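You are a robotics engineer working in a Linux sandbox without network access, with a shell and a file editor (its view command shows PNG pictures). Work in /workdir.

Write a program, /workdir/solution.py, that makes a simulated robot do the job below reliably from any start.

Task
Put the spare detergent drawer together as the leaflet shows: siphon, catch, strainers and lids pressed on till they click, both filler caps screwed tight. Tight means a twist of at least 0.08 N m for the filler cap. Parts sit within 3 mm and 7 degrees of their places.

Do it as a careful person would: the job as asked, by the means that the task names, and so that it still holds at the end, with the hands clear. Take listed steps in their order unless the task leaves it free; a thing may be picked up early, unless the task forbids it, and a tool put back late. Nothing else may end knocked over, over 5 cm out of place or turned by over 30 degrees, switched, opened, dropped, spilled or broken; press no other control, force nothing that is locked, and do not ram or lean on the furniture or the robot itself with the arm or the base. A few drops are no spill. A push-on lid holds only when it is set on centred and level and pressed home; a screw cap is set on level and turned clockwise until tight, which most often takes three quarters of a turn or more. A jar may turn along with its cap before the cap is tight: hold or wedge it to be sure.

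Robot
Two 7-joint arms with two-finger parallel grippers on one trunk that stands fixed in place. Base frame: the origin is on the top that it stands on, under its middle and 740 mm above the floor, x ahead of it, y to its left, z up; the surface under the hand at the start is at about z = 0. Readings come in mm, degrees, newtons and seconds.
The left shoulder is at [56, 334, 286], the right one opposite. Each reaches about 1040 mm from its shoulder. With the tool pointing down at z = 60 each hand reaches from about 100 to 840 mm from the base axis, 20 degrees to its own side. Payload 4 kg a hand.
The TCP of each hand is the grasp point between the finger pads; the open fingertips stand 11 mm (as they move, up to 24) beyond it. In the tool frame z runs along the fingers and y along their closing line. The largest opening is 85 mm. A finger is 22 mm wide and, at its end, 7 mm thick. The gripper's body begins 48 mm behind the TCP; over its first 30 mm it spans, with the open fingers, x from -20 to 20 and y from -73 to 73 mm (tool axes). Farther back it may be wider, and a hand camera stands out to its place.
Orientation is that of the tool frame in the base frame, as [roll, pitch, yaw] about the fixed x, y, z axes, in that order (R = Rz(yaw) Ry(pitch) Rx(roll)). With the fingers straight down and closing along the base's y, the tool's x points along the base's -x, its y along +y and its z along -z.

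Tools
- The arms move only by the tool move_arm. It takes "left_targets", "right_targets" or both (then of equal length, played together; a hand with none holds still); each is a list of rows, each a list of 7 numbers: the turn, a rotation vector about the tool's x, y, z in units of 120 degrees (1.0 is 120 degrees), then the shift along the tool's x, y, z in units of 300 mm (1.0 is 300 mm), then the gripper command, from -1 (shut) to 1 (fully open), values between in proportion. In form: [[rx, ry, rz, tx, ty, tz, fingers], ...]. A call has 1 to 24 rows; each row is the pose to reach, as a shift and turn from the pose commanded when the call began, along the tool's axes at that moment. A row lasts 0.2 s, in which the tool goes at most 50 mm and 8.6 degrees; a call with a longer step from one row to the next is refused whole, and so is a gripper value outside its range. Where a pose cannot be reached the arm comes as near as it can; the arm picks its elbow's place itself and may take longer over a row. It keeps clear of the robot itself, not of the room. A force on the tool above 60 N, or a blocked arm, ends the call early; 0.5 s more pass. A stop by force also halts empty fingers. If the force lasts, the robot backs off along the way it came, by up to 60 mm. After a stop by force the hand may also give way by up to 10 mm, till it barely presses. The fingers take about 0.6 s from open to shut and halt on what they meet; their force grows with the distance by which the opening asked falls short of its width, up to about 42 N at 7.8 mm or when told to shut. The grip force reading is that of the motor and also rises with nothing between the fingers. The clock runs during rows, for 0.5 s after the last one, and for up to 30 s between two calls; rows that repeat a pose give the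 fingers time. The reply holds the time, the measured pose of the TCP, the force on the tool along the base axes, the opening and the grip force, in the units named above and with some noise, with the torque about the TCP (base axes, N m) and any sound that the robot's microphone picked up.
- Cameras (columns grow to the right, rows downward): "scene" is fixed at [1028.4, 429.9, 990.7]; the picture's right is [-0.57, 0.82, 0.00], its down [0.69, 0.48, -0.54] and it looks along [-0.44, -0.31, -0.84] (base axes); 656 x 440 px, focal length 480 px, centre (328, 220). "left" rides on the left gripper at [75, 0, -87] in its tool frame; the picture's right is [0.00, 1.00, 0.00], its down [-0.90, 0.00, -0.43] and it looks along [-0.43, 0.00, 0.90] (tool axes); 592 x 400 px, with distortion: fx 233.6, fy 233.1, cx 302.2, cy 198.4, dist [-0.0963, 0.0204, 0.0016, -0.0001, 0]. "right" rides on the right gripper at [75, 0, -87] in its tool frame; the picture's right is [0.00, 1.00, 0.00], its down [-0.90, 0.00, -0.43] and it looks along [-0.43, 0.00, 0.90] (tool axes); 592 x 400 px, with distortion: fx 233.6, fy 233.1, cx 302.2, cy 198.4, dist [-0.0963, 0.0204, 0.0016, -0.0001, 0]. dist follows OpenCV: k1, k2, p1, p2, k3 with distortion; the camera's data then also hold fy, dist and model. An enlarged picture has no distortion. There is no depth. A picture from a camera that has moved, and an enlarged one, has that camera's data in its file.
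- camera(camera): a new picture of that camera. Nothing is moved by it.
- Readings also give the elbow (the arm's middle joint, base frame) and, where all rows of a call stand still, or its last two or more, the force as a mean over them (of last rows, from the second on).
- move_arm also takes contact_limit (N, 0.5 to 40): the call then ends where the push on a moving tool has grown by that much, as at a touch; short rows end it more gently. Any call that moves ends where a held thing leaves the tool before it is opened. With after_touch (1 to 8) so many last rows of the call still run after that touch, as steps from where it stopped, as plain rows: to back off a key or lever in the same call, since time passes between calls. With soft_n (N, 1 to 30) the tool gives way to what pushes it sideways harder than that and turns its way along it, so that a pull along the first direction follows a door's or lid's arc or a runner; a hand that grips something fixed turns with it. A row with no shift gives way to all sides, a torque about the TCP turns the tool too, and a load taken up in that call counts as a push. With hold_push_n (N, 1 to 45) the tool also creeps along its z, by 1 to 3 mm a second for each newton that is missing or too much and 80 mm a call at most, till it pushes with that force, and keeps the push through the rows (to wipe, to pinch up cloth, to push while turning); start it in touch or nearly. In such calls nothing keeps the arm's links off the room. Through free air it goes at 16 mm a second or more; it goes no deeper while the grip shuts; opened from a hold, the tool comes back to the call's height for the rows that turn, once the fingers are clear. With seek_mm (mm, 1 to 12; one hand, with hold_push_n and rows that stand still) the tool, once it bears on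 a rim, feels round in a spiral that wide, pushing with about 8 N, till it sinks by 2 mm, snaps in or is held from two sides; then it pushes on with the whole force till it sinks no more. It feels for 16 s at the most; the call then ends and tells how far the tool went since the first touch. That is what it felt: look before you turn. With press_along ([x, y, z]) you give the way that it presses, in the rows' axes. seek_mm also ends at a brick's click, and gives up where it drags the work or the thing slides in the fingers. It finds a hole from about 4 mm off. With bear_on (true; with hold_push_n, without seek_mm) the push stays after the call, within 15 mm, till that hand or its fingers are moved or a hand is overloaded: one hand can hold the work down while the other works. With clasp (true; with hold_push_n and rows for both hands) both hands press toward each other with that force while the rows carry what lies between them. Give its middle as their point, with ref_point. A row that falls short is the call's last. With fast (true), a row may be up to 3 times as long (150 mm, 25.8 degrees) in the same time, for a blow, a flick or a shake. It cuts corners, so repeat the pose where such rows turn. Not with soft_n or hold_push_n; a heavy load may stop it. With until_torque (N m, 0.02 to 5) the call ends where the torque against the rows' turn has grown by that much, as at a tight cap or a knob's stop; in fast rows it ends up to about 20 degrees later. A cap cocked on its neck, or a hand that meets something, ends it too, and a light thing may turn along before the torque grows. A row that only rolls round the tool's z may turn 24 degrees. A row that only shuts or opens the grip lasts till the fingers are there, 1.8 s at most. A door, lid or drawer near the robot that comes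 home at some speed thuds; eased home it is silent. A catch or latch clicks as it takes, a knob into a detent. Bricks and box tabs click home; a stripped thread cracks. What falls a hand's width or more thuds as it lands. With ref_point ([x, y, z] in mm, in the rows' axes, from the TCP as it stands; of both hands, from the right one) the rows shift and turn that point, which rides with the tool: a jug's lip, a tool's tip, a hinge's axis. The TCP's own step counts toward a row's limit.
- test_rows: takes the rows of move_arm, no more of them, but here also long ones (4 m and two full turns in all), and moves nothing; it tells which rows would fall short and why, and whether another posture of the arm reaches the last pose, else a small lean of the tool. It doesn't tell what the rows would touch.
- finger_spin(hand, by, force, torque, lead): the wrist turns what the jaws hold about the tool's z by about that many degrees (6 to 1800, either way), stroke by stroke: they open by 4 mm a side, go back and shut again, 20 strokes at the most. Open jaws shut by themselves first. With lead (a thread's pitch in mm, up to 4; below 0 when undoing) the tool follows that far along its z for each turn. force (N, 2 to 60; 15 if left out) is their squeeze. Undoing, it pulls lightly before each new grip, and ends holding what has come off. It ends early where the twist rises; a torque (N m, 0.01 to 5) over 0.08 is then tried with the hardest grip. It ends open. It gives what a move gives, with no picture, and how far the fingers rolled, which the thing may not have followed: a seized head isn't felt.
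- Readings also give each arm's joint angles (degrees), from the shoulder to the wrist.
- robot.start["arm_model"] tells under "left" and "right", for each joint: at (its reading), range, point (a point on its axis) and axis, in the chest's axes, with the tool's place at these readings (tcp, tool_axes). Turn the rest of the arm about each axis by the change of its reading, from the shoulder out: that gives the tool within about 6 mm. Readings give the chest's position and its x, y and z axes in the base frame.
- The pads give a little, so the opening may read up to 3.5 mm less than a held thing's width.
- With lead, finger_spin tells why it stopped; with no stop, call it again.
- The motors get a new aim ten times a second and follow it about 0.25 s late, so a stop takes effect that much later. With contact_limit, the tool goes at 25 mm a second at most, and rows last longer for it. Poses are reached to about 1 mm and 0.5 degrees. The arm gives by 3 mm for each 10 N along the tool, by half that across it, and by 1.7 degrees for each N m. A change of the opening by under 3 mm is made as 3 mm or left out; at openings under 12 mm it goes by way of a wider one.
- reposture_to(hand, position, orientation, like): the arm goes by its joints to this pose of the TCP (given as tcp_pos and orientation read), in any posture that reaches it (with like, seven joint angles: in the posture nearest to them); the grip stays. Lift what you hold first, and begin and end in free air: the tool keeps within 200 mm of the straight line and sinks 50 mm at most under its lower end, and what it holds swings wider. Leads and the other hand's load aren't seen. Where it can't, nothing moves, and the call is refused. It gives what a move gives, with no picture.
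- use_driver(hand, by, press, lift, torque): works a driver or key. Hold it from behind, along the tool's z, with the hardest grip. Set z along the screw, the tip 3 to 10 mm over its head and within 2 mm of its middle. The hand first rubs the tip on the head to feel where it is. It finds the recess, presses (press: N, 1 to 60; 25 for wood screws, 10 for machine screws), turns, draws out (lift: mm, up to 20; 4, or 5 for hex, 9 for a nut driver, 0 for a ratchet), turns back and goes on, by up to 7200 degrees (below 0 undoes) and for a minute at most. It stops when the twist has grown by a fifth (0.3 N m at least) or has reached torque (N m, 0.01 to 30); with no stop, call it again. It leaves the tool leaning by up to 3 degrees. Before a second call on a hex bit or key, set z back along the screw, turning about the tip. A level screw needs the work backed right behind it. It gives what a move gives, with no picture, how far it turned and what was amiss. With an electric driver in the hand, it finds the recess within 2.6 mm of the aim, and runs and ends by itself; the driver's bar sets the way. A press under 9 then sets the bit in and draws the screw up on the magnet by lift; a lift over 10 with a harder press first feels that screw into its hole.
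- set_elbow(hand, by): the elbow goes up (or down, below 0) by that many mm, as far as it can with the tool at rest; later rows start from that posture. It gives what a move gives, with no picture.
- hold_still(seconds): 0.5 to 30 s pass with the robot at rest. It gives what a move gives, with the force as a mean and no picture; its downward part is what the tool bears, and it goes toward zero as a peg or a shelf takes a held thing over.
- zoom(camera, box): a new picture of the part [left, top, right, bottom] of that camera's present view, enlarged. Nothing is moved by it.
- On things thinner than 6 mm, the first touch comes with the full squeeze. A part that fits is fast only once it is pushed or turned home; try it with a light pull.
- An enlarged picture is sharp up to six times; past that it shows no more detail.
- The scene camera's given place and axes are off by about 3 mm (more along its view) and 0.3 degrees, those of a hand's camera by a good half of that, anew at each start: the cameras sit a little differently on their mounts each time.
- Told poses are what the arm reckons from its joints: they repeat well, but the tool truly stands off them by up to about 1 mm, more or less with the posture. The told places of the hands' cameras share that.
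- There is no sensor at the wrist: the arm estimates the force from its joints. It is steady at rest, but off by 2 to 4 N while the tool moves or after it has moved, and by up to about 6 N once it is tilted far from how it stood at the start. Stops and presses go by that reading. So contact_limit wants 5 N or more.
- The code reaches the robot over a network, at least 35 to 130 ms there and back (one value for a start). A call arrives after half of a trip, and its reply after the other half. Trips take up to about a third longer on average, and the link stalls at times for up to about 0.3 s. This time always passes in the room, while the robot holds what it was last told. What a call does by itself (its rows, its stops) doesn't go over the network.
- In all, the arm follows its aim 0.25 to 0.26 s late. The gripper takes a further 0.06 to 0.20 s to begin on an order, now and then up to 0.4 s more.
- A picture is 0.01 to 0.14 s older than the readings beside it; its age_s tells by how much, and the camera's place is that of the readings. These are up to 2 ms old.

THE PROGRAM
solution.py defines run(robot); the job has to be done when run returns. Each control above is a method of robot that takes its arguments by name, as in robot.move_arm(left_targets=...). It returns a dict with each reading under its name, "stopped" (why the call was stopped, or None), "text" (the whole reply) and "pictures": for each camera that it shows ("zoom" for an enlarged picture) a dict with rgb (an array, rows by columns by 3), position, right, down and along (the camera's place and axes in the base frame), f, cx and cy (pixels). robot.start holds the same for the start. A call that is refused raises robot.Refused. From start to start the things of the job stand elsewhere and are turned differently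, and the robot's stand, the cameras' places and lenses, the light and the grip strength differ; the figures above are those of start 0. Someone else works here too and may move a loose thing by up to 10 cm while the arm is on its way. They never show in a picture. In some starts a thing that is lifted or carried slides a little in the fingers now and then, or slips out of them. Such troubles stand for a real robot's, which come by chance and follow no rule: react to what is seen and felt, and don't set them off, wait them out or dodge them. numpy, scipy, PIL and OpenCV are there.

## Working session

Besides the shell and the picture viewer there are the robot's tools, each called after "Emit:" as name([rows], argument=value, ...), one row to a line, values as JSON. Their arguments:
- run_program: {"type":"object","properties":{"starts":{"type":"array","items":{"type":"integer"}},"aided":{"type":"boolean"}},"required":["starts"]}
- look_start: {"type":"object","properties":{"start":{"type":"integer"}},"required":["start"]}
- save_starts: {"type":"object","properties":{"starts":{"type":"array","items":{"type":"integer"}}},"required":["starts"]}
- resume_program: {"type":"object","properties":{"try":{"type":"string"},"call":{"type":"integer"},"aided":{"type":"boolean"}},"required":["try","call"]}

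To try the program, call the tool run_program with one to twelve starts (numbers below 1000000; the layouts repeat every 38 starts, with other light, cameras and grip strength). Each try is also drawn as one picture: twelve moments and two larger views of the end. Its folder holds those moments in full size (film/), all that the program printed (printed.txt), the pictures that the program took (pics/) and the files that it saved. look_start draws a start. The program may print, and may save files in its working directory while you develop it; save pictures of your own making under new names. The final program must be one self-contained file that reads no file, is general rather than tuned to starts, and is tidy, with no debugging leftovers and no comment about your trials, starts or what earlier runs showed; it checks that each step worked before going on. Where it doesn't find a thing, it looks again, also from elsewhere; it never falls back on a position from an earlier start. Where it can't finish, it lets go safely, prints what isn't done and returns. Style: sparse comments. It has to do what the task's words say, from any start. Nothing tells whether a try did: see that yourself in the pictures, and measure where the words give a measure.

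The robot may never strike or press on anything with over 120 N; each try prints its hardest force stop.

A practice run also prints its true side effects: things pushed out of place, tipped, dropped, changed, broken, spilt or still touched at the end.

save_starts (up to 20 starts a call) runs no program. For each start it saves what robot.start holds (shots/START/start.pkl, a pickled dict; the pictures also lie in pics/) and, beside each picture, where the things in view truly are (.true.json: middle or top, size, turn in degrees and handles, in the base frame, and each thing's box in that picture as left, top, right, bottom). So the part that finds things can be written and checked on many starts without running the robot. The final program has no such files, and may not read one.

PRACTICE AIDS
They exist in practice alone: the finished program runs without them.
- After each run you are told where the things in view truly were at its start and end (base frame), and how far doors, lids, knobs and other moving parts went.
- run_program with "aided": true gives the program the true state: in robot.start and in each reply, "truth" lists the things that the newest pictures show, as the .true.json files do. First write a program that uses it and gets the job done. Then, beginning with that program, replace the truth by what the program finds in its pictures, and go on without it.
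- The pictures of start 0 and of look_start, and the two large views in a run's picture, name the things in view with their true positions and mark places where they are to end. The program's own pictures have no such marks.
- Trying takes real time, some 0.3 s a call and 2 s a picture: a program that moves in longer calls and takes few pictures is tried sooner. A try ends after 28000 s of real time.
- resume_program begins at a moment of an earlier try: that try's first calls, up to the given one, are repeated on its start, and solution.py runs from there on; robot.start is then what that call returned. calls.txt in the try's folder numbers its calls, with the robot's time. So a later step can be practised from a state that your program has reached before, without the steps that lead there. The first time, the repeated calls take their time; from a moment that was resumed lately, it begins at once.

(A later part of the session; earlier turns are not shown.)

```bash
cd /workdir && awk '{print $1,$2,$4}' runs/079_start604/calls.txt | awk '{ if ($3!=p) { if (p!="") printf "%s@%s %s x%d | ", s, t, p, n; s=$1; t=$2; p=$3; n=0 } n++ } END {print ""}' | fold -w 220 | head -40; cat dev/replay.py | head -60; cat dev/spy.py; cat dev/e30.py; cat dev/e20.py; ls runs/079_start604/pics | wc -l
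```

```text
1@1.6 move_arm x1 | 2@1.7 zoom x3 | 5@4.5 move_arm x1 | 6@4.6 zoom x6 | 12@17.5 reposture_to x1 | 13@17.6 zoom x50 | 63@36.0 reposture_to x2 | 65@38.2 zoom x16 | 81@44.0 reposture_to x4 | 85@51.7 zoom x9 | 94@57.1 repost
ure_to x3 | 97@61.6 move_arm x3 | 100@63.8 zoom x5 | 105@65.9 move_arm x2 | 107@69.4 zoom x1 | 108@70.3 move_arm x4 | 112@74.2 zoom x1 | 113@78.9 reposture_to x1 | 114@78.9 zoom x3 | 117@80.1 move_arm x2 | 119@82.5 zoom 
x3 | 122@84.0 move_arm x5 | 127@91.0 zoom x3 | 130@98.3 reposture_to x1 | 131@99.1 move_arm x1 | 132@99.2 zoom x2 | 134@100.3 move_arm x2 | 136@104.0 zoom x1 | 137@104.8 move_arm x4 | 141@109.5 zoom x1 | 142@112.0 repost
ure_to x2 | 144@114.5 zoom x1 | 145@118.4 reposture_to x2 | 147@122.0 move_arm x1 | 148@122.1 zoom x1 | 149@124.4 move_arm x1 | 150@124.5 zoom x1 | 151@126.2 move_arm x4 | 155@129.8 zoom x1 | 156@132.5 reposture_to x2 | 
158@140.0 zoom x3 | 161@141.2 move_arm x2 | 163@143.6 zoom x3 | 166@144.9 move_arm x1 | 167@146.7 reposture_to x1 | 168@146.7 zoom x3 | 171@148.0 move_arm x2 | 173@150.5 zoom x3 | 176@151.8 move_arm x46 | 222@209.1 zoom 
x3 | 225@210.3 move_arm x2 | 227@212.8 zoom x3 | 230@214.0 move_arm x46 | 276@277.5 reposture_to x2 | 278@283.0 move_arm x6 | 284@290.2 zoom x4 | 288@292.0 move_arm x2 | 290@295.4 zoom x1 | 291@296.2 move_arm x4 | 295@30
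0.3 zoom x1 | 296@302.3 reposture_to x2 | 298@305.5 zoom x3 | 301@306.6 move_arm x2 | 303@309.1 zoom x3 | 306@310.6 move_arm x62 | 368@394.0 reposture_to x1 | 369@394.1 zoom x3 | 372@395.2 move_arm x2 | 374@397.6 zoom x3
 | 377@398.8 move_arm x62 | 439@485.9 reposture_to x2 | 441@492.6 move_arm x4 | 445@500.1 reposture_to x2 | 447@505.8 move_arm x1 | 448@505.9 zoom x4 | 452@507.4 move_arm x2 | 454@510.8 zoom x1 | 455@511.6 move_arm x4 | 
459@516.0 zoom x1 | 460@519.4 reposture_to x2 | 462@523.2 zoom x3 | 465@524.4 move_arm x2 | 467@526.9 zoom x3 | 470@528.1 move_arm x47 | 517@585.2 zoom x3 | 520@586.4 move_arm x2 | 522@588.9 zoom x3 | 525@590.3 move_arm 
x46 | 571@653.6 reposture_to x2 | 573@662.4 move_arm x4 | 577@668.7 reposture_to x1 | 578@669.5 move_arm x1 | 579@669.5 zoom x4 | 583@671.0 move_arm x2 | 585@674.6 zoom x1 | 586@675.5 move_arm x4 | 590@680.4 zoom x1 | 59
1@690.2 reposture_to x3 | 594@703.3 move_arm x4 | 598@711.1 reposture_to x1 | 599@711.8 move_arm x1 | 600@711.9 zoom x3 | 603@713.2 move_arm x2 | 605@716.6 zoom x1 | 606@717.4 move_arm x4 | 610@721.5 zoom x1 | 611@725.7 
reposture_to x2 | 613@729.2 zoom x3 | 616@730.3 move_arm x2 | 618@732.8 zoom x3 | 621@734.2 move_arm x9 | 630@747.5 zoom x2 | 632@753.7 reposture_to x1 | 633@754.7 move_arm x1 | 634@754.7 zoom x4 | 638@756.3 move_arm x2 
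| 640@759.8 zoom x1 | 641@760.6 move_arm x4 | 645@765.5 zoom x1 | 646@769.8 reposture_to x1 | 647@769.9 zoom x1 | 648@773.4 reposture_to x2 | 650@778.2 move_arm x1 | 651@778.3 zoom x1 | 652@780.6 move_arm x1 | 653@780.7 
zoom x1 | 654@782.4 move_arm x4 | 658@785.9 zoom x1 | 659@788.6 reposture_to x2 | 661@791.7 zoom x3 | 664@792.9 move_arm x2 | 666@795.6 zoom x3 | 669@797.0 move_arm x9 | 678@811.2 zoom x2 | 680@814.6 reposture_to x1 | 68
1@815.8 move_arm x1 | 682@815.9 zoom x5 | 687@817.5 move_arm x2 | 689@821.2 zoom x1 | 690@822.1 move_arm x4 | 694@826.2 zoom x1 | 695@828.5 reposture_to x1 | 696@828.6 zoom x3 | 699@829.8 move_arm x2 | 701@832.2 zoom x3 
| 704@833.6 move_arm x5 | 709@840.2 zoom x3 | 712@844.2 reposture_to x2 | 714@850.4 move_arm x1 | 715@850.5 zoom x3 | 718@851.7 move_arm x2 | 720@856.2 zoom x1 | 721@857.0 move_arm x4 | 725@861.5 zoom x1 | 726@864.3 repo
sture_to x1 | 727@864.4 zoom x3 | 730@865.6 move_arm x2 | 732@868.0 zoom x3 | 735@869.5 move_arm x5 | 740@876.2 zoom x3 | 743@882.5 reposture_to x1 | 744@883.7 move_arm x1 | 745@883.8 zoom x5 | 750@885.9 move_arm x2 | 75
2@889.5 zoom x1 | 753@890.3 move_arm x4 | 757@894.5 zoom x1 | 758@899.5 reposture_to x1 | 759@899.6 zoom x1 | 760@910.1 reposture_to x1 | 761@911.1 move_arm x1 | 762@911.2 zoom x1 | 763@913.4 move_arm x1 | 764@913.5 zoom
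 x1 | 765@915.2 move_arm x4 | 769@919.0 zoom x1 | 770@921.9 reposture_to x2 | 772@926.8 zoom x3 | 775@928.1 move_arm x2 | 777@931.5 zoom x3 | 780@933.0 move_arm x9 | 789@946.0 zoom x2 | 791@968.0 reposture_to x1 | 792@96
8.7 move_arm x1 | 793@968.8 zoom x6 | 799@971.4 move_arm x2 | 801@973.6 zoom x1 | 802@974.5 move_arm x4 | 806@979.6 zoom x1 | 807@996.2 reposture_to x2 | 809@1000.8 move_arm x4 | 813@1008.9 reposture_to x2 | 815@1014.1 m
ove_arm x1 | 816@1014.2 zoom x7 | 823@1016.6 move_arm x2 | 825@1020.0 zoom x1 | 826@1020.9 move_arm x4 | 830@1025.8 zoom x1 | 831@1030.7 reposture_to x1 | 832@1030.8 zoom x3 | 835@1032.2 move_arm x2 | 837@1035.6 zoom x3 
| 840@1037.2 move_arm x8 | 848@1048.6 zoom x2 | 850@1053.3 reposture_to x1 | 851@1054.2 move_arm x1 | 852@1054.3 zoom x6 | 858@1056.5 move_arm x2 | 860@1060.4 zoom x1 | 861@1061.5 move_arm x3 | 864@1063.7 zoom x5 | 869@1
066.6 reposture_to x1 | 870@1067.4 move_arm x1 | 871@1067.5 zoom x6 | 877@1069.6 move_arm x2 | 879@1073.4 zoom x1 | 880@1074.7 move_arm x1 | 881@1074.8 zoom x6 | 887@1077.0 move_arm x2 | 889@1080.8 zoom x1 | 890@1081.7 m
ove_arm x4 | 894@1085.5 zoom x1 | 895@1088.1 reposture_to x1 | 896@1088.1 zoom x3 | 899@1089.6 move_arm x2 | 901@1091.3 zoom x3 | 904@1093.0 move_arm x8 | 912@1103.8 zoom x2 | 914@1107.5 reposture_to x2 | 916@1112.9 move
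_arm x1 | 917@1113.0 zoom x3 | 920@1114.4 move_arm x2 | 922@1118.3 zoom x1 | 923@1119.2 move_arm x4 | 927@1123.1 zoom x1 | 928@1128.2 reposture_to x1 | 929@1128.3 zoom x3 | 932@1129.8 move_arm x2 | 934@1131.5 zoom x3 | 9
37@1133.3 move_arm x8 | 945@1143.7 zoom x2 | 947@1148.8 reposture_to x1 | 948@1150.0 move_arm x1 | 949@1150.1 zoom x3 | 952@1151.3 move_arm x2 | 954@1155.1 zoom x1 | 955@1155.9 move_arm x4 | 959@1160.4 zoom x1 | 960@1164
.0 reposture_to x1 | 961@1164.1 zoom x3 | 964@1165.5 move_arm x2 | 966@1166.6 zoom x3 | 969@1168.1 move_arm x5 | 974@1173.3 zoom x2 | 976@1174.7 move_arm x1 | 977@1184.0 finger_spin x1 | 978@1185.0 move_arm x1 | 979@1185
.0 zoom x2 | 981@1186.4 move_arm x1 | 982@1205.6 finger_spin x1 | 983@1206.6 move_arm x1 | 984@1206.7 zoom x2 | 986@1207.9 move_arm x1 | 987@1234.8 finger_spin x1 | 988@1235.8 move_arm x1 | 989@1235.8 zoom x2 | 991@1237.
1 move_arm x11 | 1002@1261.2 finger_spin x1 | 1003@1262.4 move_arm x1 | 1004@1262.5 zoom x2 | 1006@1263.8 move_arm x8 | 1014@1272.3 zoom x2 | 1016@1283.6 reposture_to x1 | 1017@1284.4 move_arm x1 | 1018@1284.5 zoom x4 | 
1022@1285.8 move_arm x2 | 1024@1289.5 zoom x1 | 1025@1290.4 move_arm x4 | 1029@1294.5 zoom x1 | 1030@1297.5 reposture_to x1 | 1031@1301.1 move_arm x4 | 1035@1309.9 reposture_to x1 | 1036@1310.7 move_arm x1 | 1037@1310.7 
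zoom x2 | 1039@1311.8 move_arm x2 | 1041@1315.6 zoom x1 | 1042@1316.5 move_arm x4 | 1046@1321.0 zoom x1 | 1047@1323.9 reposture_to x1 | 1048@1324.0 zoom x3 | 1051@1325.5 move_arm x2 | 1053@1326.5 zoom x3 | 1056@1328.0 mo
ve_arm x5 | 1061@1332.7 zoom x2 | 1063@1334.2 move_arm x1 | 1064@1343.5 finger_spin x1 | 1065@1344.5 move_arm x1 | 1066@1344.6 zoom x2 | 1068@1345.9 move_arm x1 | 1069@1355.2 finger_spin x1 | 1070@1356.2 move_arm x1 | 10
71@1356.3 zoom x2 | 1073@1357.6 move_arm x1 | 1074@1384.1 finger_spin x1 | 1075@1385.1 move_arm x1 | 1076@1385.2 zoom x2 | 1078@1386.5 move_arm x11 | 1089@1410.4 finger_spin x1 | 1090@1411.3 move_arm x1 | 1091@1411.4 zoo
m x2 | 1093@1413.3 move_arm x11 | 1104@1437.5 finger_spin x1 | 1105@1438.9 move_arm x1 | 1106@1439.0 zoom x2 | 1108@1440.8 move_arm x8 | 1116@1449.7 zoom x2 | 1118@1452.8 reposture_to x2 | 1120@1457.0 move_arm x1 | 1121@
1457.0 zoom x5 | 1126@1459.2 move_arm x2 | 1128@1462.5 zoom x1 | 1129@1463.3 move_arm x4 | 1133@1467.8 zoom x1 | 1134@1470.9 reposture_to x3 | 1137@1476.8 zoom x3 | 1140@1478.3 move_arm x2 | 1142@1480.7 zoom x3 | 1145@14
82.2 move_arm x7 | 1152@1490.7 zoom x3 | 
# offline scans on the pictures of a try
exec(open('/workdir/dev/off.py').read())
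fit=_fit; Sight.scan=_scan; Sight.identify=_ident
def groups(R,a,b):
    L=[l.split() for l in open(R+'/calls.txt')]; G=[]
    for i,l in enumerate(L):
        if l[3]=='zoom' and a<=int(l[0])<=b:
            if L[i-1][3]!='zoom' or not G: G.append([])
            G[-1].append(int(l[0]))
    return G
def rig(job,R,zs,hand,op=58):
    views=[View(pic(R,n),hand.mount,balance=hand.balance) for n in zs]
    hand.T=views[0].told@inverse(CAMERA)
    for v in views: v.blockers=[(finger_shape(int(op)),hand.T)]
    def look(points=None):
        if points is None: return views[0]
        ok=[v for v in views if v.inside(v.project(points.mean(0)[None]),40).all()] or views[:1]
        return max(ok,key=lambda v:(v.inside(v.project(points),-15).sum(),-np.linalg.norm(v.project(points.mean(0))-v.size/2)/50+v.f/100))
    hand.look=look
    return views
def which(job,R,n):
    p=pic(R,n); f=p['f']
    return min(job.hands,key=lambda h:abs(f/h.lens['f']-round(f/h.lens['f'],1))+abs(p['cx']-h.lens['cx'])/100)
def tilt_of(T): return np.degrees(np.arccos(np.clip(T[2,2],-1,1)))
def sheet(ims,cols=4,sc=.6):
    ims=[cv2.resize(i,None,fx=sc,fy=sc,interpolation=cv2.INTER_AREA) for i in ims]
    while len(ims)%cols: ims.append(np.zeros_like(ims[0]))
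    cv2.imwrite('/tmp/m.png',np.vstack([np.hstack(ims[i:i+cols]) for i in range(0,len(ims),cols)]))
import time,pickle,os,traceback,sys,base64
np.set_printoptions(precision=1,suppress=True,linewidth=200)
_LOG=open('log.txt','w'); _N=[0]; _T=[0.]; _TRUTH={}; _CALLS=[0]; _VERB=[0]
def log(*a): print(f'{_T[0]:6.1f}',*a,file=_LOG,flush=True)
def _draw(view,items,others=()):
    im=(255*(np.clip(view.rgb,0,255)/255)**.7).astype(np.uint8)[:,:,::-1].copy()
    for shape,T in items:
        at,al,out,ln,rim=shape.edges_from(apply(inverse(T),view.eye)); at=apply(T,at)
        if not len(at): continue
        s=view.sees(at,others); px=view.project(at[s])
        for (u,v),r in zip(px,rim[s]): cv2.circle(im,(int(u*16),int(v*16)),12,(0,0,255) if r else (0,255,255),-1,cv2.LINE_AA,4)
    return im
_fit=fit
def fit(shape,start,views,prior,tint=None,others=(),*a,**k):
    F=_fit(shape,start,views,prior,tint,others,*a,**k)
    fr=sys._getframe(1); th=fr.f_locals.get('thing'); up=fr.f_back if fr.f_code.co_name=='measure' else fr
    while up.f_code.co_name.startswith('<'): up=up.f_back
    who=up.f_code.co_name
    if who in _QUIET: return F
    _N[0]+=1; d=apply(F.T,shape.middle)-apply(start,shape.middle)
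    log(f'   fit{_N[0]} {who} {th.name[:14] if th else ""} s={F.score:.2f} n={F.seen:.2f} d={d} r={Rotation.from_matrix(F.T[:3,:3]@start[:3,:3].T).as_rotvec(degrees=True)}'.replace('  ',' ').replace('[ ','['))
    cv2.imwrite(f'fit{_N[0]:03d}.jpg',np.hstack([_draw(v,[(shape,F.T)],others)[:399] for v in views[:2]]))
    return F
_QUIET=("identify","calibrate","locate","reconsider","remeasure")
_ident=Sight.identify
def identify(self,thing,views,start,*a,**k):
    F=_ident(self,thing,views,start,*a,**k)
    if sys._getframe(1).f_code.co_name=='take':
        _N[0]+=1; log(f'   fit{_N[0]} low s={F.score:.2f} w={F.worth:.2f} d={apply(F.T,thing.shape.middle)-thing.middle}'); cv2.imwrite(f'fit{_N[0]:03d}.jpg',_draw(views[0],[(thing.shape,F.T)]))
    return F
Sight.identify=identify
_scan=Sight.scan
def scan(self,hand,whole,things,*a):
    old={t:(t.T,t.trust,t.middle) for t in things if t.known}; _scan(self,hand,whole,things,*a)
    log('   scan',hand.name,*[t.name[:11]+(':LOST' if not t.known else f':{t.trust:.2f}' if t not in old else f':{t.trust-old[t][1]:+.2f} d={t.middle-old[t][2]} a={angle_between(old[t][0]@t.kind.symmetries,t.T).min():.0f}') for t in things if t.known or t in old])
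Sight.scan=scan
_KEYS={'stopped','text','time','chest position','chest axes','stops so far','pictures','truth'}
class Spy:
    def __init__(self,robot): self._r=robot; self.start=robot.start; self.Refused=robot.Refused
    def __getattr__(self,name):
        f=getattr(self._r,name)
        def g(**k):
            try: r=f(**k)
            except self.Refused as e: log('  REFUSED',name,str(e)[:200]); raise
            _CALLS[0]+=1; _T[0]=r.get('time',_T[0])
            extra={a:b for a,b in r.items() if a not in _KEYS and not a.startswith(('left','right','stopped'))}
            if name not in('zoom','camera') and (r['stopped'] and 'by as much as was asked' not in r['stopped'] or extra): log(f'  #{_CALLS[0]}',name,str(r['stopped'] or '')[:110].replace('the force on the tool changed by as much as was asked','TOUCH').split('; the comm')[0],extra or '')
            for t in r.get('truth',[]): _TRUTH.setdefault(t['name'],{})[0]=t
            return r
        return g
_init=Job.__init__
def _ji(self,robot): _init(self,Spy(robot))
Job.__init__=_ji
_call=Hand.call
def call(self,tool,aim=None,**k):
    r=_call(self,tool,aim,**k)
    opt={a:b for a,b in k.items() if a in('contact_limit','hold_push_n','seek_mm','until_torque','by','torque','soft_n')}
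    if opt and (self.load or 'hold_push_n' in opt):
        log(f'  #{_CALLS[0]}',*[f'{a[:4]}={b}' for a,b in opt.items()],'off',self.load.offset if self.load else self.T[:3,3],'F',self.force,'M',r[self.name+'_moment'],'o',self.opening)
    return r
Hand.call=call
def _all(job): return [job.leaflet]+job.things+list(job.hands)
def dump(job):
    A=_all(job)
    def enc(v):
        return ('@',A.index(v)) if isinstance(v,(Thing,Hand)) else ('B',v.poses,v.half,np.array(v.margin)) if isinstance(v,Boxes) else [enc(x) for x in v] if isinstance(v,list) else v
    skip=('glimpses','seat','entry','play','berth','kind','shape','robot','arm','lens','hands','things','parts','room','fixtures','mast')
    st=[{k:enc(v) for k,v in vars(o).items() if k not in skip} for o in A+[job.room,job]]
    s={k:v for k,v in job.robot.start.items() if k not in('pictures','truth')}
    s['pictures']={c:{k:(v.shape if k=='rgb' else v) for k,v in p.items()} for c,p in job.robot.start['pictures'].items()}
    pickle.dump((st,s,_CALLS[0]),open(f'state{_CALLS[0]:04d}.pkl','wb'))
def restore(robot,blob):
    st,s,_CALLS[0]=pickle.loads(base64.b64decode(blob))
    for p in s['pictures'].values(): p['rgb']=np.zeros(p['rgb'],np.uint8)
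    robot.start=s; job=Job(robot); A=_all(job)
    def dec(v):
        if isinstance(v,tuple) and len(v) and isinstance(v[0],str): return A[v[1]] if v[0]=='@' else Boxes(*v[1:]) if v[0]=='B' else v
        return [dec(x) for x in v] if isinstance(v,list) else v
    for o,d in zip(A+[job.room,job],st): vars(o).update({k:dec(v) for k,v in d.items() if k not in('seat','entry','play')})
    return job
def _wrap(name,save):
    f=getattr(Job,name)
    def g(self,*a,**k):
        if save: dump(self)
        log(f'#{_CALLS[0]}',name,*[x.name for x in a if hasattr(x,'name')],*[f'cost {x.cost:.0f} {x.take.hand.name}' for x in a if isinstance(x,Leg)]); return f(self,*a,**k)
    setattr(Job,name,g)
for _n in('is_tight','take','pour','get_out','put_aside','drag','hand_over','set_down','insert','make_way','slide_drawer','withdraw','press','press_on_top','screw','search','recover','survey','inspect'):
    if hasattr(Job,_n): _wrap(_n,_n not in('make_way','is_tight','press','press_on_top','screw'))
_ti=Trouble.__init__
def _tr(self,*a): log('  TROUBLE',*a); Exception.__init__(self,*a)
Trouble.__init__=_tr
# stress: parts are believed to sit in their seats but lie elsewhere; parts sit higher in the fingers than reckoned
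_rng=np.random.default_rng(); _DONE=set(); _MAXT=1100
_ins=Job.insert
def insert(self,p,give):
    if p.name in('release catch','siphon cap','strainer of the softener tank') and p not in _DONE:
        _DONE.add(p); leg=Planner(self.room,p).next_leg(by_table=True)
        if leg.target is not None:
            self.set_down(p,leg); log('DROP',p.name,p.middle); p.put(p.home,p.parent); raise Trouble('does not click')
    return _ins(self,p,give)
Job.insert=insert
_fi=Job.feel_in
def feel_in(self,hand,p,tool):
    if not p.mishaps and p.entry>15:
        d=2*turn(Z,_rng.uniform(0,360))@X-3.7*Z; log('  BIAS',d); p.put(shifted(p.T,d),hand)
    return _fi(self,hand,p,tool)
Job.feel_in=feel_in
_se=Job.look_round
def look_round(self,h):
    if _T[0]>_MAXT: raise KeyError('time')
    return _se(self,h)
Job.look_round=look_round
_NP=7
# normal run with the truth logged (aided); ends after the part LAST
_sg=Spy.__getattr__; _ALL={}
def sg(self,name):
    f=_sg(self,name)
    def g(**k):
        r=f(**k)
        if r.get('truth') and name=='zoom': _ALL[_CALLS[0]]=r['truth']
        return r
    return g
Spy.__getattr__=sg
def truth_near(p,at):
    key=p.name.split(' of ')[0].replace(' lid',' tank lid')
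    for n in sorted(_ALL)[::-1][:30]:
        c=[t for t in _ALL[n] if t['name']==key and np.linalg.norm(np.array(t['centre'])-at)<(400 if ' of ' not in p.name else 120)]
        if c: return min(c,key=lambda t:np.linalg.norm(np.array(t['centre'])-at))
_take=Job.take
def take(self,p,leg):
    if p.tumbled:
        t=truth_near(p,p.middle); log('  LIES',p.name[:12],p.middle,'tilt %.0f'%np.degrees(np.arccos(np.clip(p.T[2,2],-1,1))),'TRUE',t and (t['centre'],t['tilt'],t['foot_top_z']))
    return _take(self,p,leg)
Job.take=take

LAST=None; _MAXT=1e9
_rec=Job.recover
def recover(self,p):
    if _T[0]>_MAXT: raise KeyError('time')
    return _rec(self,p)
Job.recover=recover
786
```

```bash
cd /workdir && cat dev/e29.py; echo ----; cat dev/e9.py; echo ----; cat dev/build.py; echo ---; cat st; ls runs/079_start604/pics | sed -n 150,200p | tr '\n' ' '; python3 - <<'E'
import cv2,glob,numpy as np
R='runs/079_start604/pics/'
ims=[]
for n in (168,169,170,173,174,175,222,227,228,303,374,618):
    f=glob.glob(R+f'{n:03d}_*.png')+glob.glob(R+f'{n:03d}_*.jpg')
    if f:
        im=cv2.imread(f[0]); im=cv2.resize(im,(480,324)); cv2.putText(im,str(n),(5,20),0,.7,(0,0,255),2); ims.append(im)
while len(ims)%3: ims.append(np.zeros_like(ims[0]))
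cv2.imwrite('/tmp/m.png',np.vstack([np.hstack(ims[i:i+3]) for i in range(0,len(ims),3)]))
E
```

```text
# ends after the first N parts
_NP=2
def run(robot):
    job=Job(robot)
    try:
        job.survey()
        for p in job.parts[:_NP]: job.persist(p,job.toward_seat,lambda:p.fast)
        print('OK')
    except Exception: log(traceback.format_exc()[-900:]); print('FAIL')
    pickle.dump(_ALL,open('truth.pkl','wb'))
----
def _guard(name):
    f=getattr(Job,name)
    def g(self,*a):
        try: return f(self,*a)
        except Trouble: raise
        except Exception: log(traceback.format_exc()[-1200:]); print('CRASH'); raise
    setattr(Job,name,g)
for _n in('survey','assemble','withdraw'): _guard(_n)
_run=run
def run(robot):
    _run(robot); log('cpu',time.process_time())
def _timed(f):
    def g(self,*a,**k):
        if _T[0]>2600: print('ABORT'); raise SystemExit
        return f(self,*a,**k)
    return g
Job.search=_timed(Job.search); Job.take=_timed(Job.take)
_run2=run
def run(robot):
    try: _run2(robot)
    except SystemExit: pass
----
import glob,sys,base64
src=''.join(open(f).read() for f in sorted(glob.glob('/workdir/src/*.py')))
for f in sys.argv[1:]:
    src+='\n'+(f'STATE={base64.b64encode(open(f,"rb").read())!r}\n' if f.endswith('.pkl') else open(f).read())
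open('/workdir/solution.py','w').write(src); compile(src,'s','exec')
---
#!/bin/bash
# st RUN_startN t0 t1 : story
grep -h "DROP\|STAYED F\|TROUBLE\|get_out\|drag\|pour\|put_aside\|Error\|[0-9] insert [a-z ]*$\|slide_d" runs/$1/log.txt | awk -v a=${2:-0} -v b=${3:-9999} '$1+0>=a && $1+0<=b' | sed 's/  */ /g; s/powder //g; s/#[0-9]* //; s/ cost.*//; s/TROUBLE the/!/; s/stopped in row . (.* hand): the//' | cut -c1-75 | awk '{k=$0; sub(/^ *[0-9.]+ /,"",k); if(k!=p) printf "%s%d %s", (n>1?" x" n "; ":"; "), $1, k; n=(k==p)?n+1:1; p=k}'; echo
083_zoom.png 084_zoom.json 084_zoom.png 085_zoom.json 085_zoom.png 086_zoom.json 086_zoom.png 093_zoom.json 093_zoom.png 094_zoom.json 094_zoom.png 095_zoom.json 095_zoom.png 096_zoom.json 096_zoom.png 097_zoom.json 097_zoom.png 098_zoom.json 098_zoom.png 099_zoom.json 099_zoom.png 1008_zoom.json 1008_zoom.png 1009_zoom.json 1009_zoom.png 100_zoom.json 100_zoom.png 1012_zoom.json 1012_zoom.png 1013_zoom.json 1013_zoom.png 1014_zoom.json 1014_zoom.png 1017_zoom.json 1017_zoom.png 101_zoom.json 101_zoom.png 1022_zoom.json 1022_zoom.png 1024_zoom.json 1024_zoom.png 1025_zoom.json 1025_zoom.png 1026_zoom.json 1026_zoom.png 1029_zoom.json 1029_zoom.png 1030_zoom.json 1030_zoom.png 1031_zoom.json 1031_zoom.png 
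```

View /tmp/m.png

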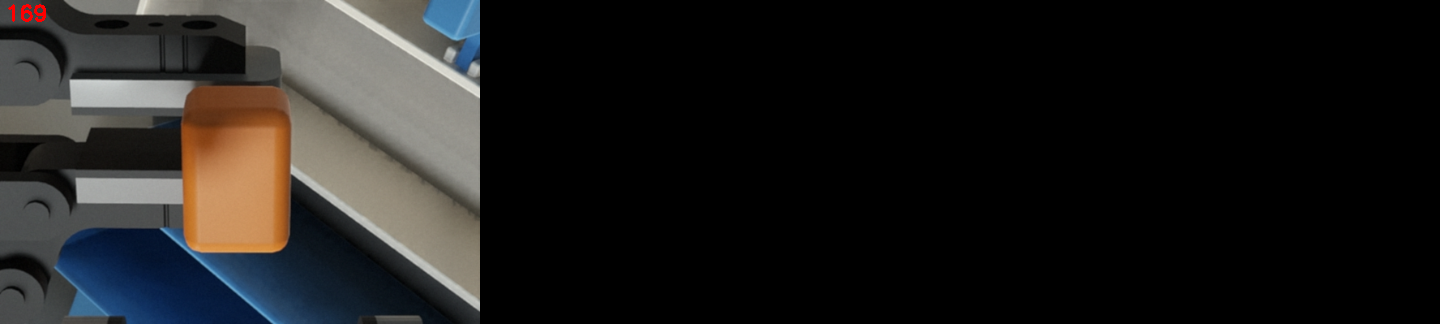

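```bash
cd /workdir && grep -n "def pic" -A14 dev/off.py; ls runs/079_start604/pics/*.png | sed 's/.*\///; s/_zoom.png//' | sort -n | awk '$1>140 && $1<660' | tr '\n' ' '
```

```text
12:def picmap(r):
13-    calls=[int(l.split()[0]) for l in open(r+'/calls.txt') if 'zoom' in l]
14-    fs=sorted(glob.glob(r+'/pics/*_zoom.json'),key=lambda f:int(f.split('/')[-1].split('_')[0]))
15-    return dict(zip(calls[::-1],fs[::-1]))
16:def pic(r,n):
17-    f=picmap(r)[n]; d=json.load(open(f)); d['rgb']=cv2.imread(f[:-4]+'png')[:,:,::-1]; return d
144 145 146 150 151 155 161 164 169 171 177 181 182 183 186 187 188 191 192 193 197 198 199 252 253 254 257 258 259 320 321 322 323 327 332 335 336 337 340 341 342 411 412 413 416 417 418 494 495 496 497 500 506 509 510 511 514 515 516 566 567 568 571 572 573 631 632 633 634 637 642 654 655 656 659 
```

```bash
cd /workdir && cat > /tmp/v.py <<'E'
import cv2,glob,numpy as np,json,sys
def picmap(r):
    calls=[int(l.split()[0]) for l in open(r+'/calls.txt') if 'zoom' in l]
    fs=sorted(glob.glob(r+'/pics/*_zoom.json'),key=lambda f:int(f.split('/')[-1].split('_')[0]))
    return dict(zip(calls[::-1],fs[::-1]))
M=picmap('runs/'+sys.argv[1]); ims=[]
for n in map(int,sys.argv[2:]):
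    im=cv2.imread(M[n][:-4]+'png'); im=cv2.resize(im,(480,324)); cv2.putText(im,str(n),(5,20),0,.7,(0,0,255),2); ims.append(im)
while len(ims)%3: ims.append(np.zeros_like(ims[0]))
cv2.imwrite('/tmp/m.png',np.vstack([np.hstack(ims[i:i+3]) for i in range(0,len(ims),3)]))
E
python3 /tmp/v.py 079_start604 168 169 170 173 174 175 303 304 305 618 619 620
```

```text
(no output)
```

View /tmp/m.png

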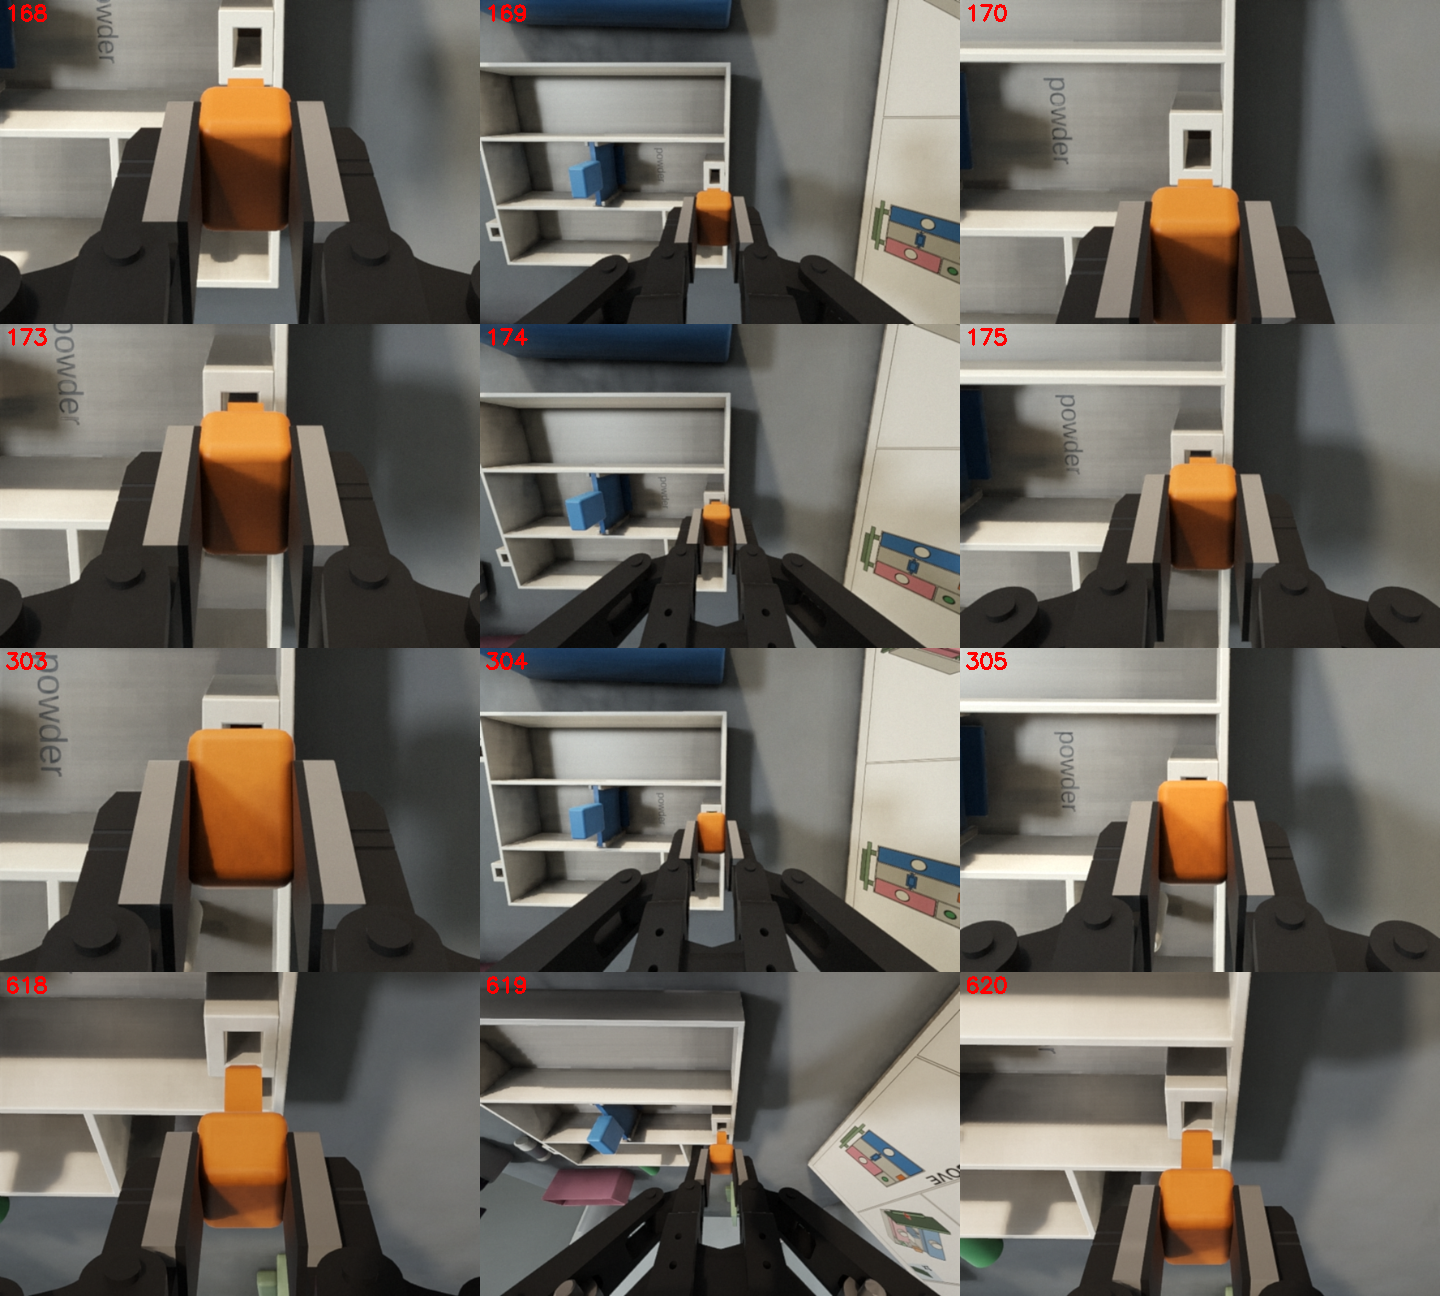

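```bash
cd /workdir && echo "_MAXT=200" > /tmp/cap.py && python3 dev/build.py dev/spy.py dev/e20.py dev/e29.py /tmp/cap.py && grep -n "catch" src/b_parts.py && grep -n "def check_load" -A45 src/h_sight.py
```

```text
171:def catch_kind():
329:        Thing('release catch', catch_kind(), tray, (0, 89, 45), 16, (0.9, 0.8), 'click'),
354:    def check_load(self, hand):
355-        """See how the held part sits in the fingers: as it was taken, unless it has clearly slid."""
356-        part, axes = hand.load, hand.T[:3, :3]
357-        views, start = [hand.look(around(part.shape, part.T, 10))], hand.T @ part.gripped
358-        firm = spread((1.2, 0.3, 0.15), (0.5, 1.2, 0.5), axes @ np.c_[np.cross(Y, part.sure), Y, part.sure])
359-        found = self.measure(part, views, firm, start)
360-        fall = unit(-Z + axes[:, 1] * axes[2, 1])
361-        for doubt, good in ((1, 0.85), (3, 0.5)):
362-            if found.score < good:
363-                prior = np.c_[spread((doubt, 0.3, doubt), (1, 8 * doubt, 1), axes), np.r_[4 * fall, 0, 0, 0]]
364-                slid = self.measure(part, views, prior, start)
365-                if slid.score > found.score + (0.03 if part.mishaps else 0.12):
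366-                    found, part.gripped = slid, inverse(hand.T) @ slid.T
367-        if found.score < 0.3:
368-            raise Trouble(f'the {part.name} does not sit in the fingers as it should')
369-        self.note_hold(part, found, views)
370-
371-    def has_stayed(self, thing, hand):
372-        found = self.measure(thing, [hand.look()], spread((7, 7, 1), (0.3, 0.3, 4)))
373-        return found.score > 0.35 or found.seen < 0.3
374-
375-    def note_hold(self, part, found, views):
376-        part.put(found.T, part.base)
377-        if self.is_reversed(part, found, views):
378-            part.put(self.measure(part, views, spread(0.5, 0.3), found.T @ part.kind.flip).T, part.base)
379-            part.gripped = part.local
380-            raise Trouble(f'the {part.name} is the other way round')
381-
382-    def built(self):
383-        """The things that make up the drawer so far, and their shape in the tray's frame."""
384-        built = [t for t in self.things if t is self.tray or t.fast and (t.parent.fast or t.parent is self.tray)]
385-        return built, Shape.joined([(t.shape, (inverse(self.tray.T) @ t.T)[:3, 3]) for t in built])
386-
387-    def check_drawer(self, hand, part):
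388-        """Measure the drawer as far as it is built, and then what the part goes on."""
389-        tray, parent, mouth = self.tray, part.parent, part.home[:3, 3] + part.entry * Z
390-        views = [hand.look(mouth + CORNERS * (size, size, 10)) for size in (110, 45)]
391-        built, drawer = self.built()
392-        screens, best = self.room.screens(built), Fit(tray.T)
393-        for shift, swing in ((1.5, 0.7), (8, 5)):
394-            prior = spread((shift, shift, 0.5), (0.15, 0.15, swing))
395-            found = fit(drawer, levelled(tray.T), views, prior, white if len(built) < 4 else None, screens)
396-            best = found if found.score > best.score + 0.05 else best
397-            if best.score > 0.55:
398-                break
399-        if best.score < 0.35:
```

Emit:
run_program(starts=[604], aided=true)

```text
start 604: the program ran to its end; ended at 177 s after 195 calls; force stops 0; side effects: none; picture: runs/080_start604/film.png
truly, at the start (base frame, mm): detergent drawer tray middle [309.0, 122.0, 23.0], turned -89.0 degrees; powder flap middle [90.0, 421.0, 32.0], turned 9.0 degrees; drawer front middle [443.0, -232.0, 37.0], turned -85.0 degrees; detergent tank middle [319.0, 270.0, 30.0], turned -91.0 degrees; softener tank middle [146.0, -105.0, 30.0], turned 96.0 degrees; siphon cap middle [274.0, -28.0, 11.0], turned 103.0 degrees; release catch middle [499.0, 174.0, 9.0], turned -57.0 degrees; strainer middle [192.0, 519.0, 9.0], turned -169.0 degrees; detergent tank lid middle [334.0, 343.0, 11.0], turned -92.0 degrees; filler cap middle [409.0, 537.0, 8.0], turned -82.0 degrees; strainer middle [118.0, 11.0, 9.0], turned -99.0 degrees; softener tank lid middle [309.0, -294.0, 11.0], turned 172.0 degrees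; filler cap middle [119.0, -256.0, 8.0], turned -159.0 degrees; catch block middle [428.0, 430.0, 9.0], turned -90.0 degrees; dish brush middle [648.0, 630.0, 20.0], turned -82.0 degrees; leaflet middle [646.0, 178.0, 133.0], turned -87.0 degrees
truly, at the end (base frame, mm): detergent drawer tray middle [309.0, 124.0, 23.0], turned -89.0 degrees; powder flap middle [307.0, 124.0, 36.0], turned -89.0 degrees; drawer front middle [443.0, -232.0, 37.0], turned -85.0 degrees; detergent tank middle [319.0, 270.0, 30.0], turned -91.0 degrees; softener tank middle [146.0, -105.0, 30.0], turned 96.0 degrees; release catch middle [406.0, 125.0, 45.0], turned 91.0 degrees; strainer middle [192.0, 519.0, 9.0], turned -169.0 degrees; detergent tank lid middle [334.0, 343.0, 11.0], turned -92.0 degrees; filler cap middle [409.0, 537.0, 8.0], turned -82.0 degrees; strainer middle [118.0, 11.0, 9.0], turned -99.0 degrees; softener tank lid middle [309.0, -294.0, 11.0], turned 172.0 degrees; filler cap middle [119.0, -256.0, 8.0], turned -159.0 degrees; leaflet middle [646.0, 178.0, 133.0], turned -87.0 degrees; catch block middle [428.0, 430.0, 9.0], turned -90.0 degrees
OK
```

```bash
cd /workdir && cp /tmp/solution_079.py solution.py && awk '$1+0>=85' runs/080_start604/log.txt | cut -c1-170 | head -80; sed -n 165,185p src/b_parts.py; sed -n 320,336p src/b_parts.py
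```

```text
  88.9   fit6 check_load powder flap s=0.73 n=0.65 d=[-1.6 -0.7 0. ] r=[-0.1 -1.3 0.2]
  88.9   fit7 check_load powder flap s=0.72 n=0.65 d=[-0.8 -0.5 0.7] r=[-0.1 -1.8 -0. ]
  88.9 #123 insert powder flap
  88.9 #123 make_way right
  96.6   fit8 check_load powder flap s=0.59 n=0.65 d=[-0.4 1.7 0.1] r=[-0.9 0.1 0.2]
  96.6   fit9 check_load powder flap s=0.58 n=0.66 d=[-0.4 1.2 0.1] r=[3.2 0.3 0.2]
  96.6   fit10 check_drawer s=0.68 n=2.41 d=[-0.4 0.3 -0.2] r=[-0. -0. -0.1]
 100.3   #130 cont=18 off [-0.2  0.2 50.5] F [ 0.3 -0.8 -0.3] M [-0.06, 0.05, 0.28] o 12.0
 100.3   fit11 check_load powder flap s=0.65 n=0.65 d=[-0.5 1.4 0.1] r=[-1.  0.2 0.3]
 100.3   fit12 check_load powder flap s=0.64 n=0.65 d=[-0.4 0.8 0.6] r=[-1.5 0.2 0.3]
 100.3   fit13 check_drawer s=0.66 n=2.93 d=[-0.  0.5 -0.3] r=[-0. -0. -0.]
 101.8   #134 cont=18 off [-0.2  0.5 43.2] F [ 1.3  0.2 -1. ] M [-0.12, 0.07, 0.4] o 12.0
 103.6   #135 cont=6 off [-0.1  0.2 36.9] F [ 1.4  0.4 -0.6] M [-0.22, 0.07, 0.4] o 12.0
 106.2   #136 cont=8 off [-0.5  0.1  1.1] F [-0.2  0.7  3.9] M [-0.17, -0.04, 0.26] o 12.0
 108.8   fit14 check_drawer s=0.63 n=2.42 d=[-0.4 0.9 -0.2] r=[0. -0. -0.1]
 108.8   fit15 insert powder flap s=0.83 n=0.37 d=[-0.1 -0.  0. ] r=[-0.8 -0.3 0. ]
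 108.8 #141 take release catch cost 16 right
 108.8 #141 make_way left
 120.4    scan right release cat:+0.71 d=[0.3 0.4 0. ] a=0
 125.5    fit16 low s=0.78 w=0.78 d=[0.5 0.5 0.3]
 130.3   fit17 check_load release catch s=0.73 n=0.62 d=[-0.6 0.1 -0.1] r=[0.2 -0.4 -0.2]
 130.3   fit18 check_load release catch s=0.75 n=0.62 d=[-0.4 0.2 -0.6] r=[0.1 -0.5 -0.2]
 130.3 #155 hand_over release catch
 137.8   fit19 check_load release catch s=0.68 n=0.62 d=[0.4 0.4 0.2] r=[-0.7 0.2 -0.1]
 137.8   fit20 check_load release catch s=0.69 n=0.62 d=[0.5 0.4 -0.3] r=[-1.2 0.3 -0.3]
 143.1   fit21 hand_over release catch s=0.96 n=0.38 d=[-0.6 0.1 -0.5] r=[0.1 0. 0.1]
 145.4   fit22 hand_over release catch s=0.97 n=0.37 d=[0.1 -0.1 -0.1] r=[0.3 -0.1 0. ]
 150.6   fit23 check_load release catch s=0.71 n=0.33 d=[0.6 -0.2 0. ] r=[-0.2 -0.3 0. ]
 150.6   fit24 check_load release catch s=0.84 n=0.31 d=[-0.2 -0.9 -0.3] r=[-1.2 -0.8 0.5]
 150.6 #168 insert release catch
 150.6 #168 make_way right
 158.2   fit25 check_load release catch s=0.78 n=0.31 d=[0. 0. 0.] r=[0.1 -0.  0.3]
 158.2   fit26 check_load release catch s=0.79 n=0.31 d=[-0. -0.1 0.2] r=[0.2 0. 0.5]
 158.2   fit27 check_drawer s=0.70 n=2.26 d=[0.3 -0.1 -0.4] r=[-0. -0. -0.1]
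 161.9   #176 cont=18 off [ 0.3 -0.2 24.2] F [1.  0.  1.6] M [-0.08, 0.11, 0.17] o 17.9
 161.9   fit28 check_load release catch s=0.80 n=0.31 d=[0. -0. 0.] r=[-0.1 -0.1 0.3]
 161.9   fit29 check_load release catch s=0.79 n=0.31 d=[-0. -0. 0.] r=[-0.1 -0.  0.4]
 161.9   fit30 check_drawer s=0.67 n=2.03 d=[-0.3 0.1 -0.5] r=[-0. -0. 0.]
 163.2   #180 cont=18 off [-0.5 -0.1 18.1] F [ 1.4 -1.6  2.5] M [0.18, 0.09, 0.24] o 17.9
 165.0   #181 cont=6 off [ 0.3 -0.  12. ] F [ 1.1 -0.6  1.3] M [-0.03, -0.01, 0.18] o 17.9
 166.4   #182 cont=8 off [0.3 0.7 1.1] F [ 0.9 -0.9  6.3] M [0.13, 0.06, 0.22] o 17.9
 166.4 #182 press left
 168.3   #183 hold=12 off [0.5 0.7 0.9] F [-0.5 -0.7 13.3] M [0.08, 0.12, 0.22] o 17.9
 170.3   #184 hold=20 off [0.5 0.7 0.6] F [-0.1 -0.4 19.3] M [0.12, 0.08, 0.21] o 17.9
 172.3   #185 move_arm  {'heard': 'snap'}
 172.3   #185 hold=28 off [ 0.1  0.7 -0.3] F [-1.8  1.  28.3] M [0.07, 0.31, 0.19] o 17.9
 173.7   #186 hold=8 off [ 0.1  0.6 -0.3] F [ 2.2 -0.5  6.6] M [-0.04, 0.12, 0.19] o 17.9
 176.4   fit31 check_drawer s=0.69 n=2.41 d=[-0.3 0.1 -0.5] r=[-0. -0.  0.1]
    return Kind(shape, blue, 2, (-Z, (0, -12, 1)), [
        (faces, Y, Z, (44,)), (sides, X, Z, (44,), (0,), 0.3), (sides, X, Y, (-4.5,), (0,), 0.5),
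        ((20, 10, (0, 64)), Z, Y, (-1,), (0,), AWKWARD, 30), ((36, 22, (0, 4)), Y, -Z, (-12,), (0,), AWKWARD, 45),
        (faces, Y, X, (-2,), (0,), AWKWARD, 15)], propped=(-X, Z))


def catch_kind():
    shape = Shape([block(26, 18, (0, 16), 3), peg(12, 8, 1, -16)], step=1.5)
    long_way, short_way, stem = (26, 12, (3, 13)), (20, 18, (3, 13)), (12, 8, (-15, -3))
    return Kind(shape, orange, 2, (-Y, -X, Z, (0, -3, -1), (-2, 0, -1)), [
        (long_way, X, Z, (1.8,)), (short_way, Y, Z, (1.8,), (0,), 0.3),
        (long_way, X, Y, (-7.5,)), ((8, 8, (-16, 16)), Z, Y, (-7.5,), (0,), 2),
        (short_way, Y, X, (-9,)), (long_way, X, -Z, (-14,)),
        (stem, X, Y, (-7.5,), (4.5,), 0.5, 30), (stem, Y, X, (-9,), (-4.5,), 1, 0), (stem, X, -Z, (3,), (0,), 0, 0),
        (long_way, X, Y, (0,), (0,), AWKWARD, 15), (short_way, Y, X, (2,), (0,), AWKWARD, 15),
        (stem, X, Y, (-1.5,), (4.5,), AWKWARD, 15)])


def tube_kind(diameter, length, tint, bands=()):
    profile = [(diameter, 0), (diameter, length - 2), (diameter - 4, length)]
    marks = [(circle(diameter, z), None) for z in bands] + [(circle(diameter / 2 - 0.7, 0), -Z)]
    """The leaflet, the tray, the wooden block and the parts in the leaflet's order."""
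    tray, strainer, cap = Thing('tray', tray_kind()), tube_kind(18, 48, white, (8, 34)), cap_kind()
    sides = (('detergent', 192, blue, (-56.25, 0, 3.8)), ('softener', 140, pink, (56.25, -26.25, 3.8)))
    tanks = [Thing(f'{name} tank', tank_kind(length, tint), tray, seat, 41.2, (0.7, 0.7))
             for name, length, tint, seat in sides]
    lids = [Thing(f'{name} lid', lid_kind(length, tint), tank, (0, 0, 53.5), 6.5, (1.2, 0.5), 'click')
            for (name, length, tint, _), tank in zip(sides, tanks)]
    return Thing('leaflet', leaflet_kind()), tray, Thing('block', block_kind()), [
        Thing('powder flap', flap_kind(), tray, (0, -10, 3.8), 41.2, (0.5, 0.6)),
        Thing('release catch', catch_kind(), tray, (0, 89, 45), 16, (0.9, 0.8), 'click'),
        Thing('siphon cap', tube_kind(22, 60, green), tray, (56.25, 72.25, 6.2), 31.8, (1.2, 1.2), 'click'),
        *tanks,
        *(Thing(f'strainer of the {tank.name}', strainer, tank, (0, 0, 4.4), 12.1, (1.0, 1.0), 'click')
          for tank in tanks),
        *lids,
        *(Thing(f'filler cap of the {lid.name}', cap, lid, (0, 0, 12.6), 9.9, (0.9, 0.9), 'screw') for lid in lids),
        Thing('drawer front', front_kind(), tray, (0, -117.4, 1), 20.7, (1.0, 0.8), berth=4)]
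```

```bash
cd /workdir && cat > solution.py <<'E'
import numpy as np
from scipy.spatial.transform import Rotation
def show(r):
    for h in ('left','right'):
        if r[h+'_opening']<30: print(h,r[h+'_tcp_pos'],r[h+'_orientation'],'F',r[h+'_force'],r[h+'_opening'],r[h+'_joint angles'],r['stopped'])
    for t in r.get('truth',[]):
        if t['name'] in('release catch','detergent drawer tray'): print('  ',{k:v for k,v in t.items() if k in('name','centre','tilt','turn','foot_top_z','yaw')})
def run(robot):
    r=robot.start; show(r)
    h='left' if r['left_opening']<20 else 'right'
    z=robot.camera(camera=h); print([t for t in z['truth'] if t['name'] in('release catch','detergent drawer tray')])
    R=Rotation.from_euler('xyz',r[h+'_orientation'],degrees=True).as_matrix()
    d=R.T@np.array([0,0,-1.])
    for i in range(7):
        r=robot.move_arm(**{h+'_targets':[[0,0,0,*(d*1.5/300),-1]]*3}); show(r)
        if abs(r[h+'_force'][2])>12: break
    robot.zoom(camera=h,box=[200,100,400,235])
    robot.camera(camera='scene')
E
```

```text
(no output)
```

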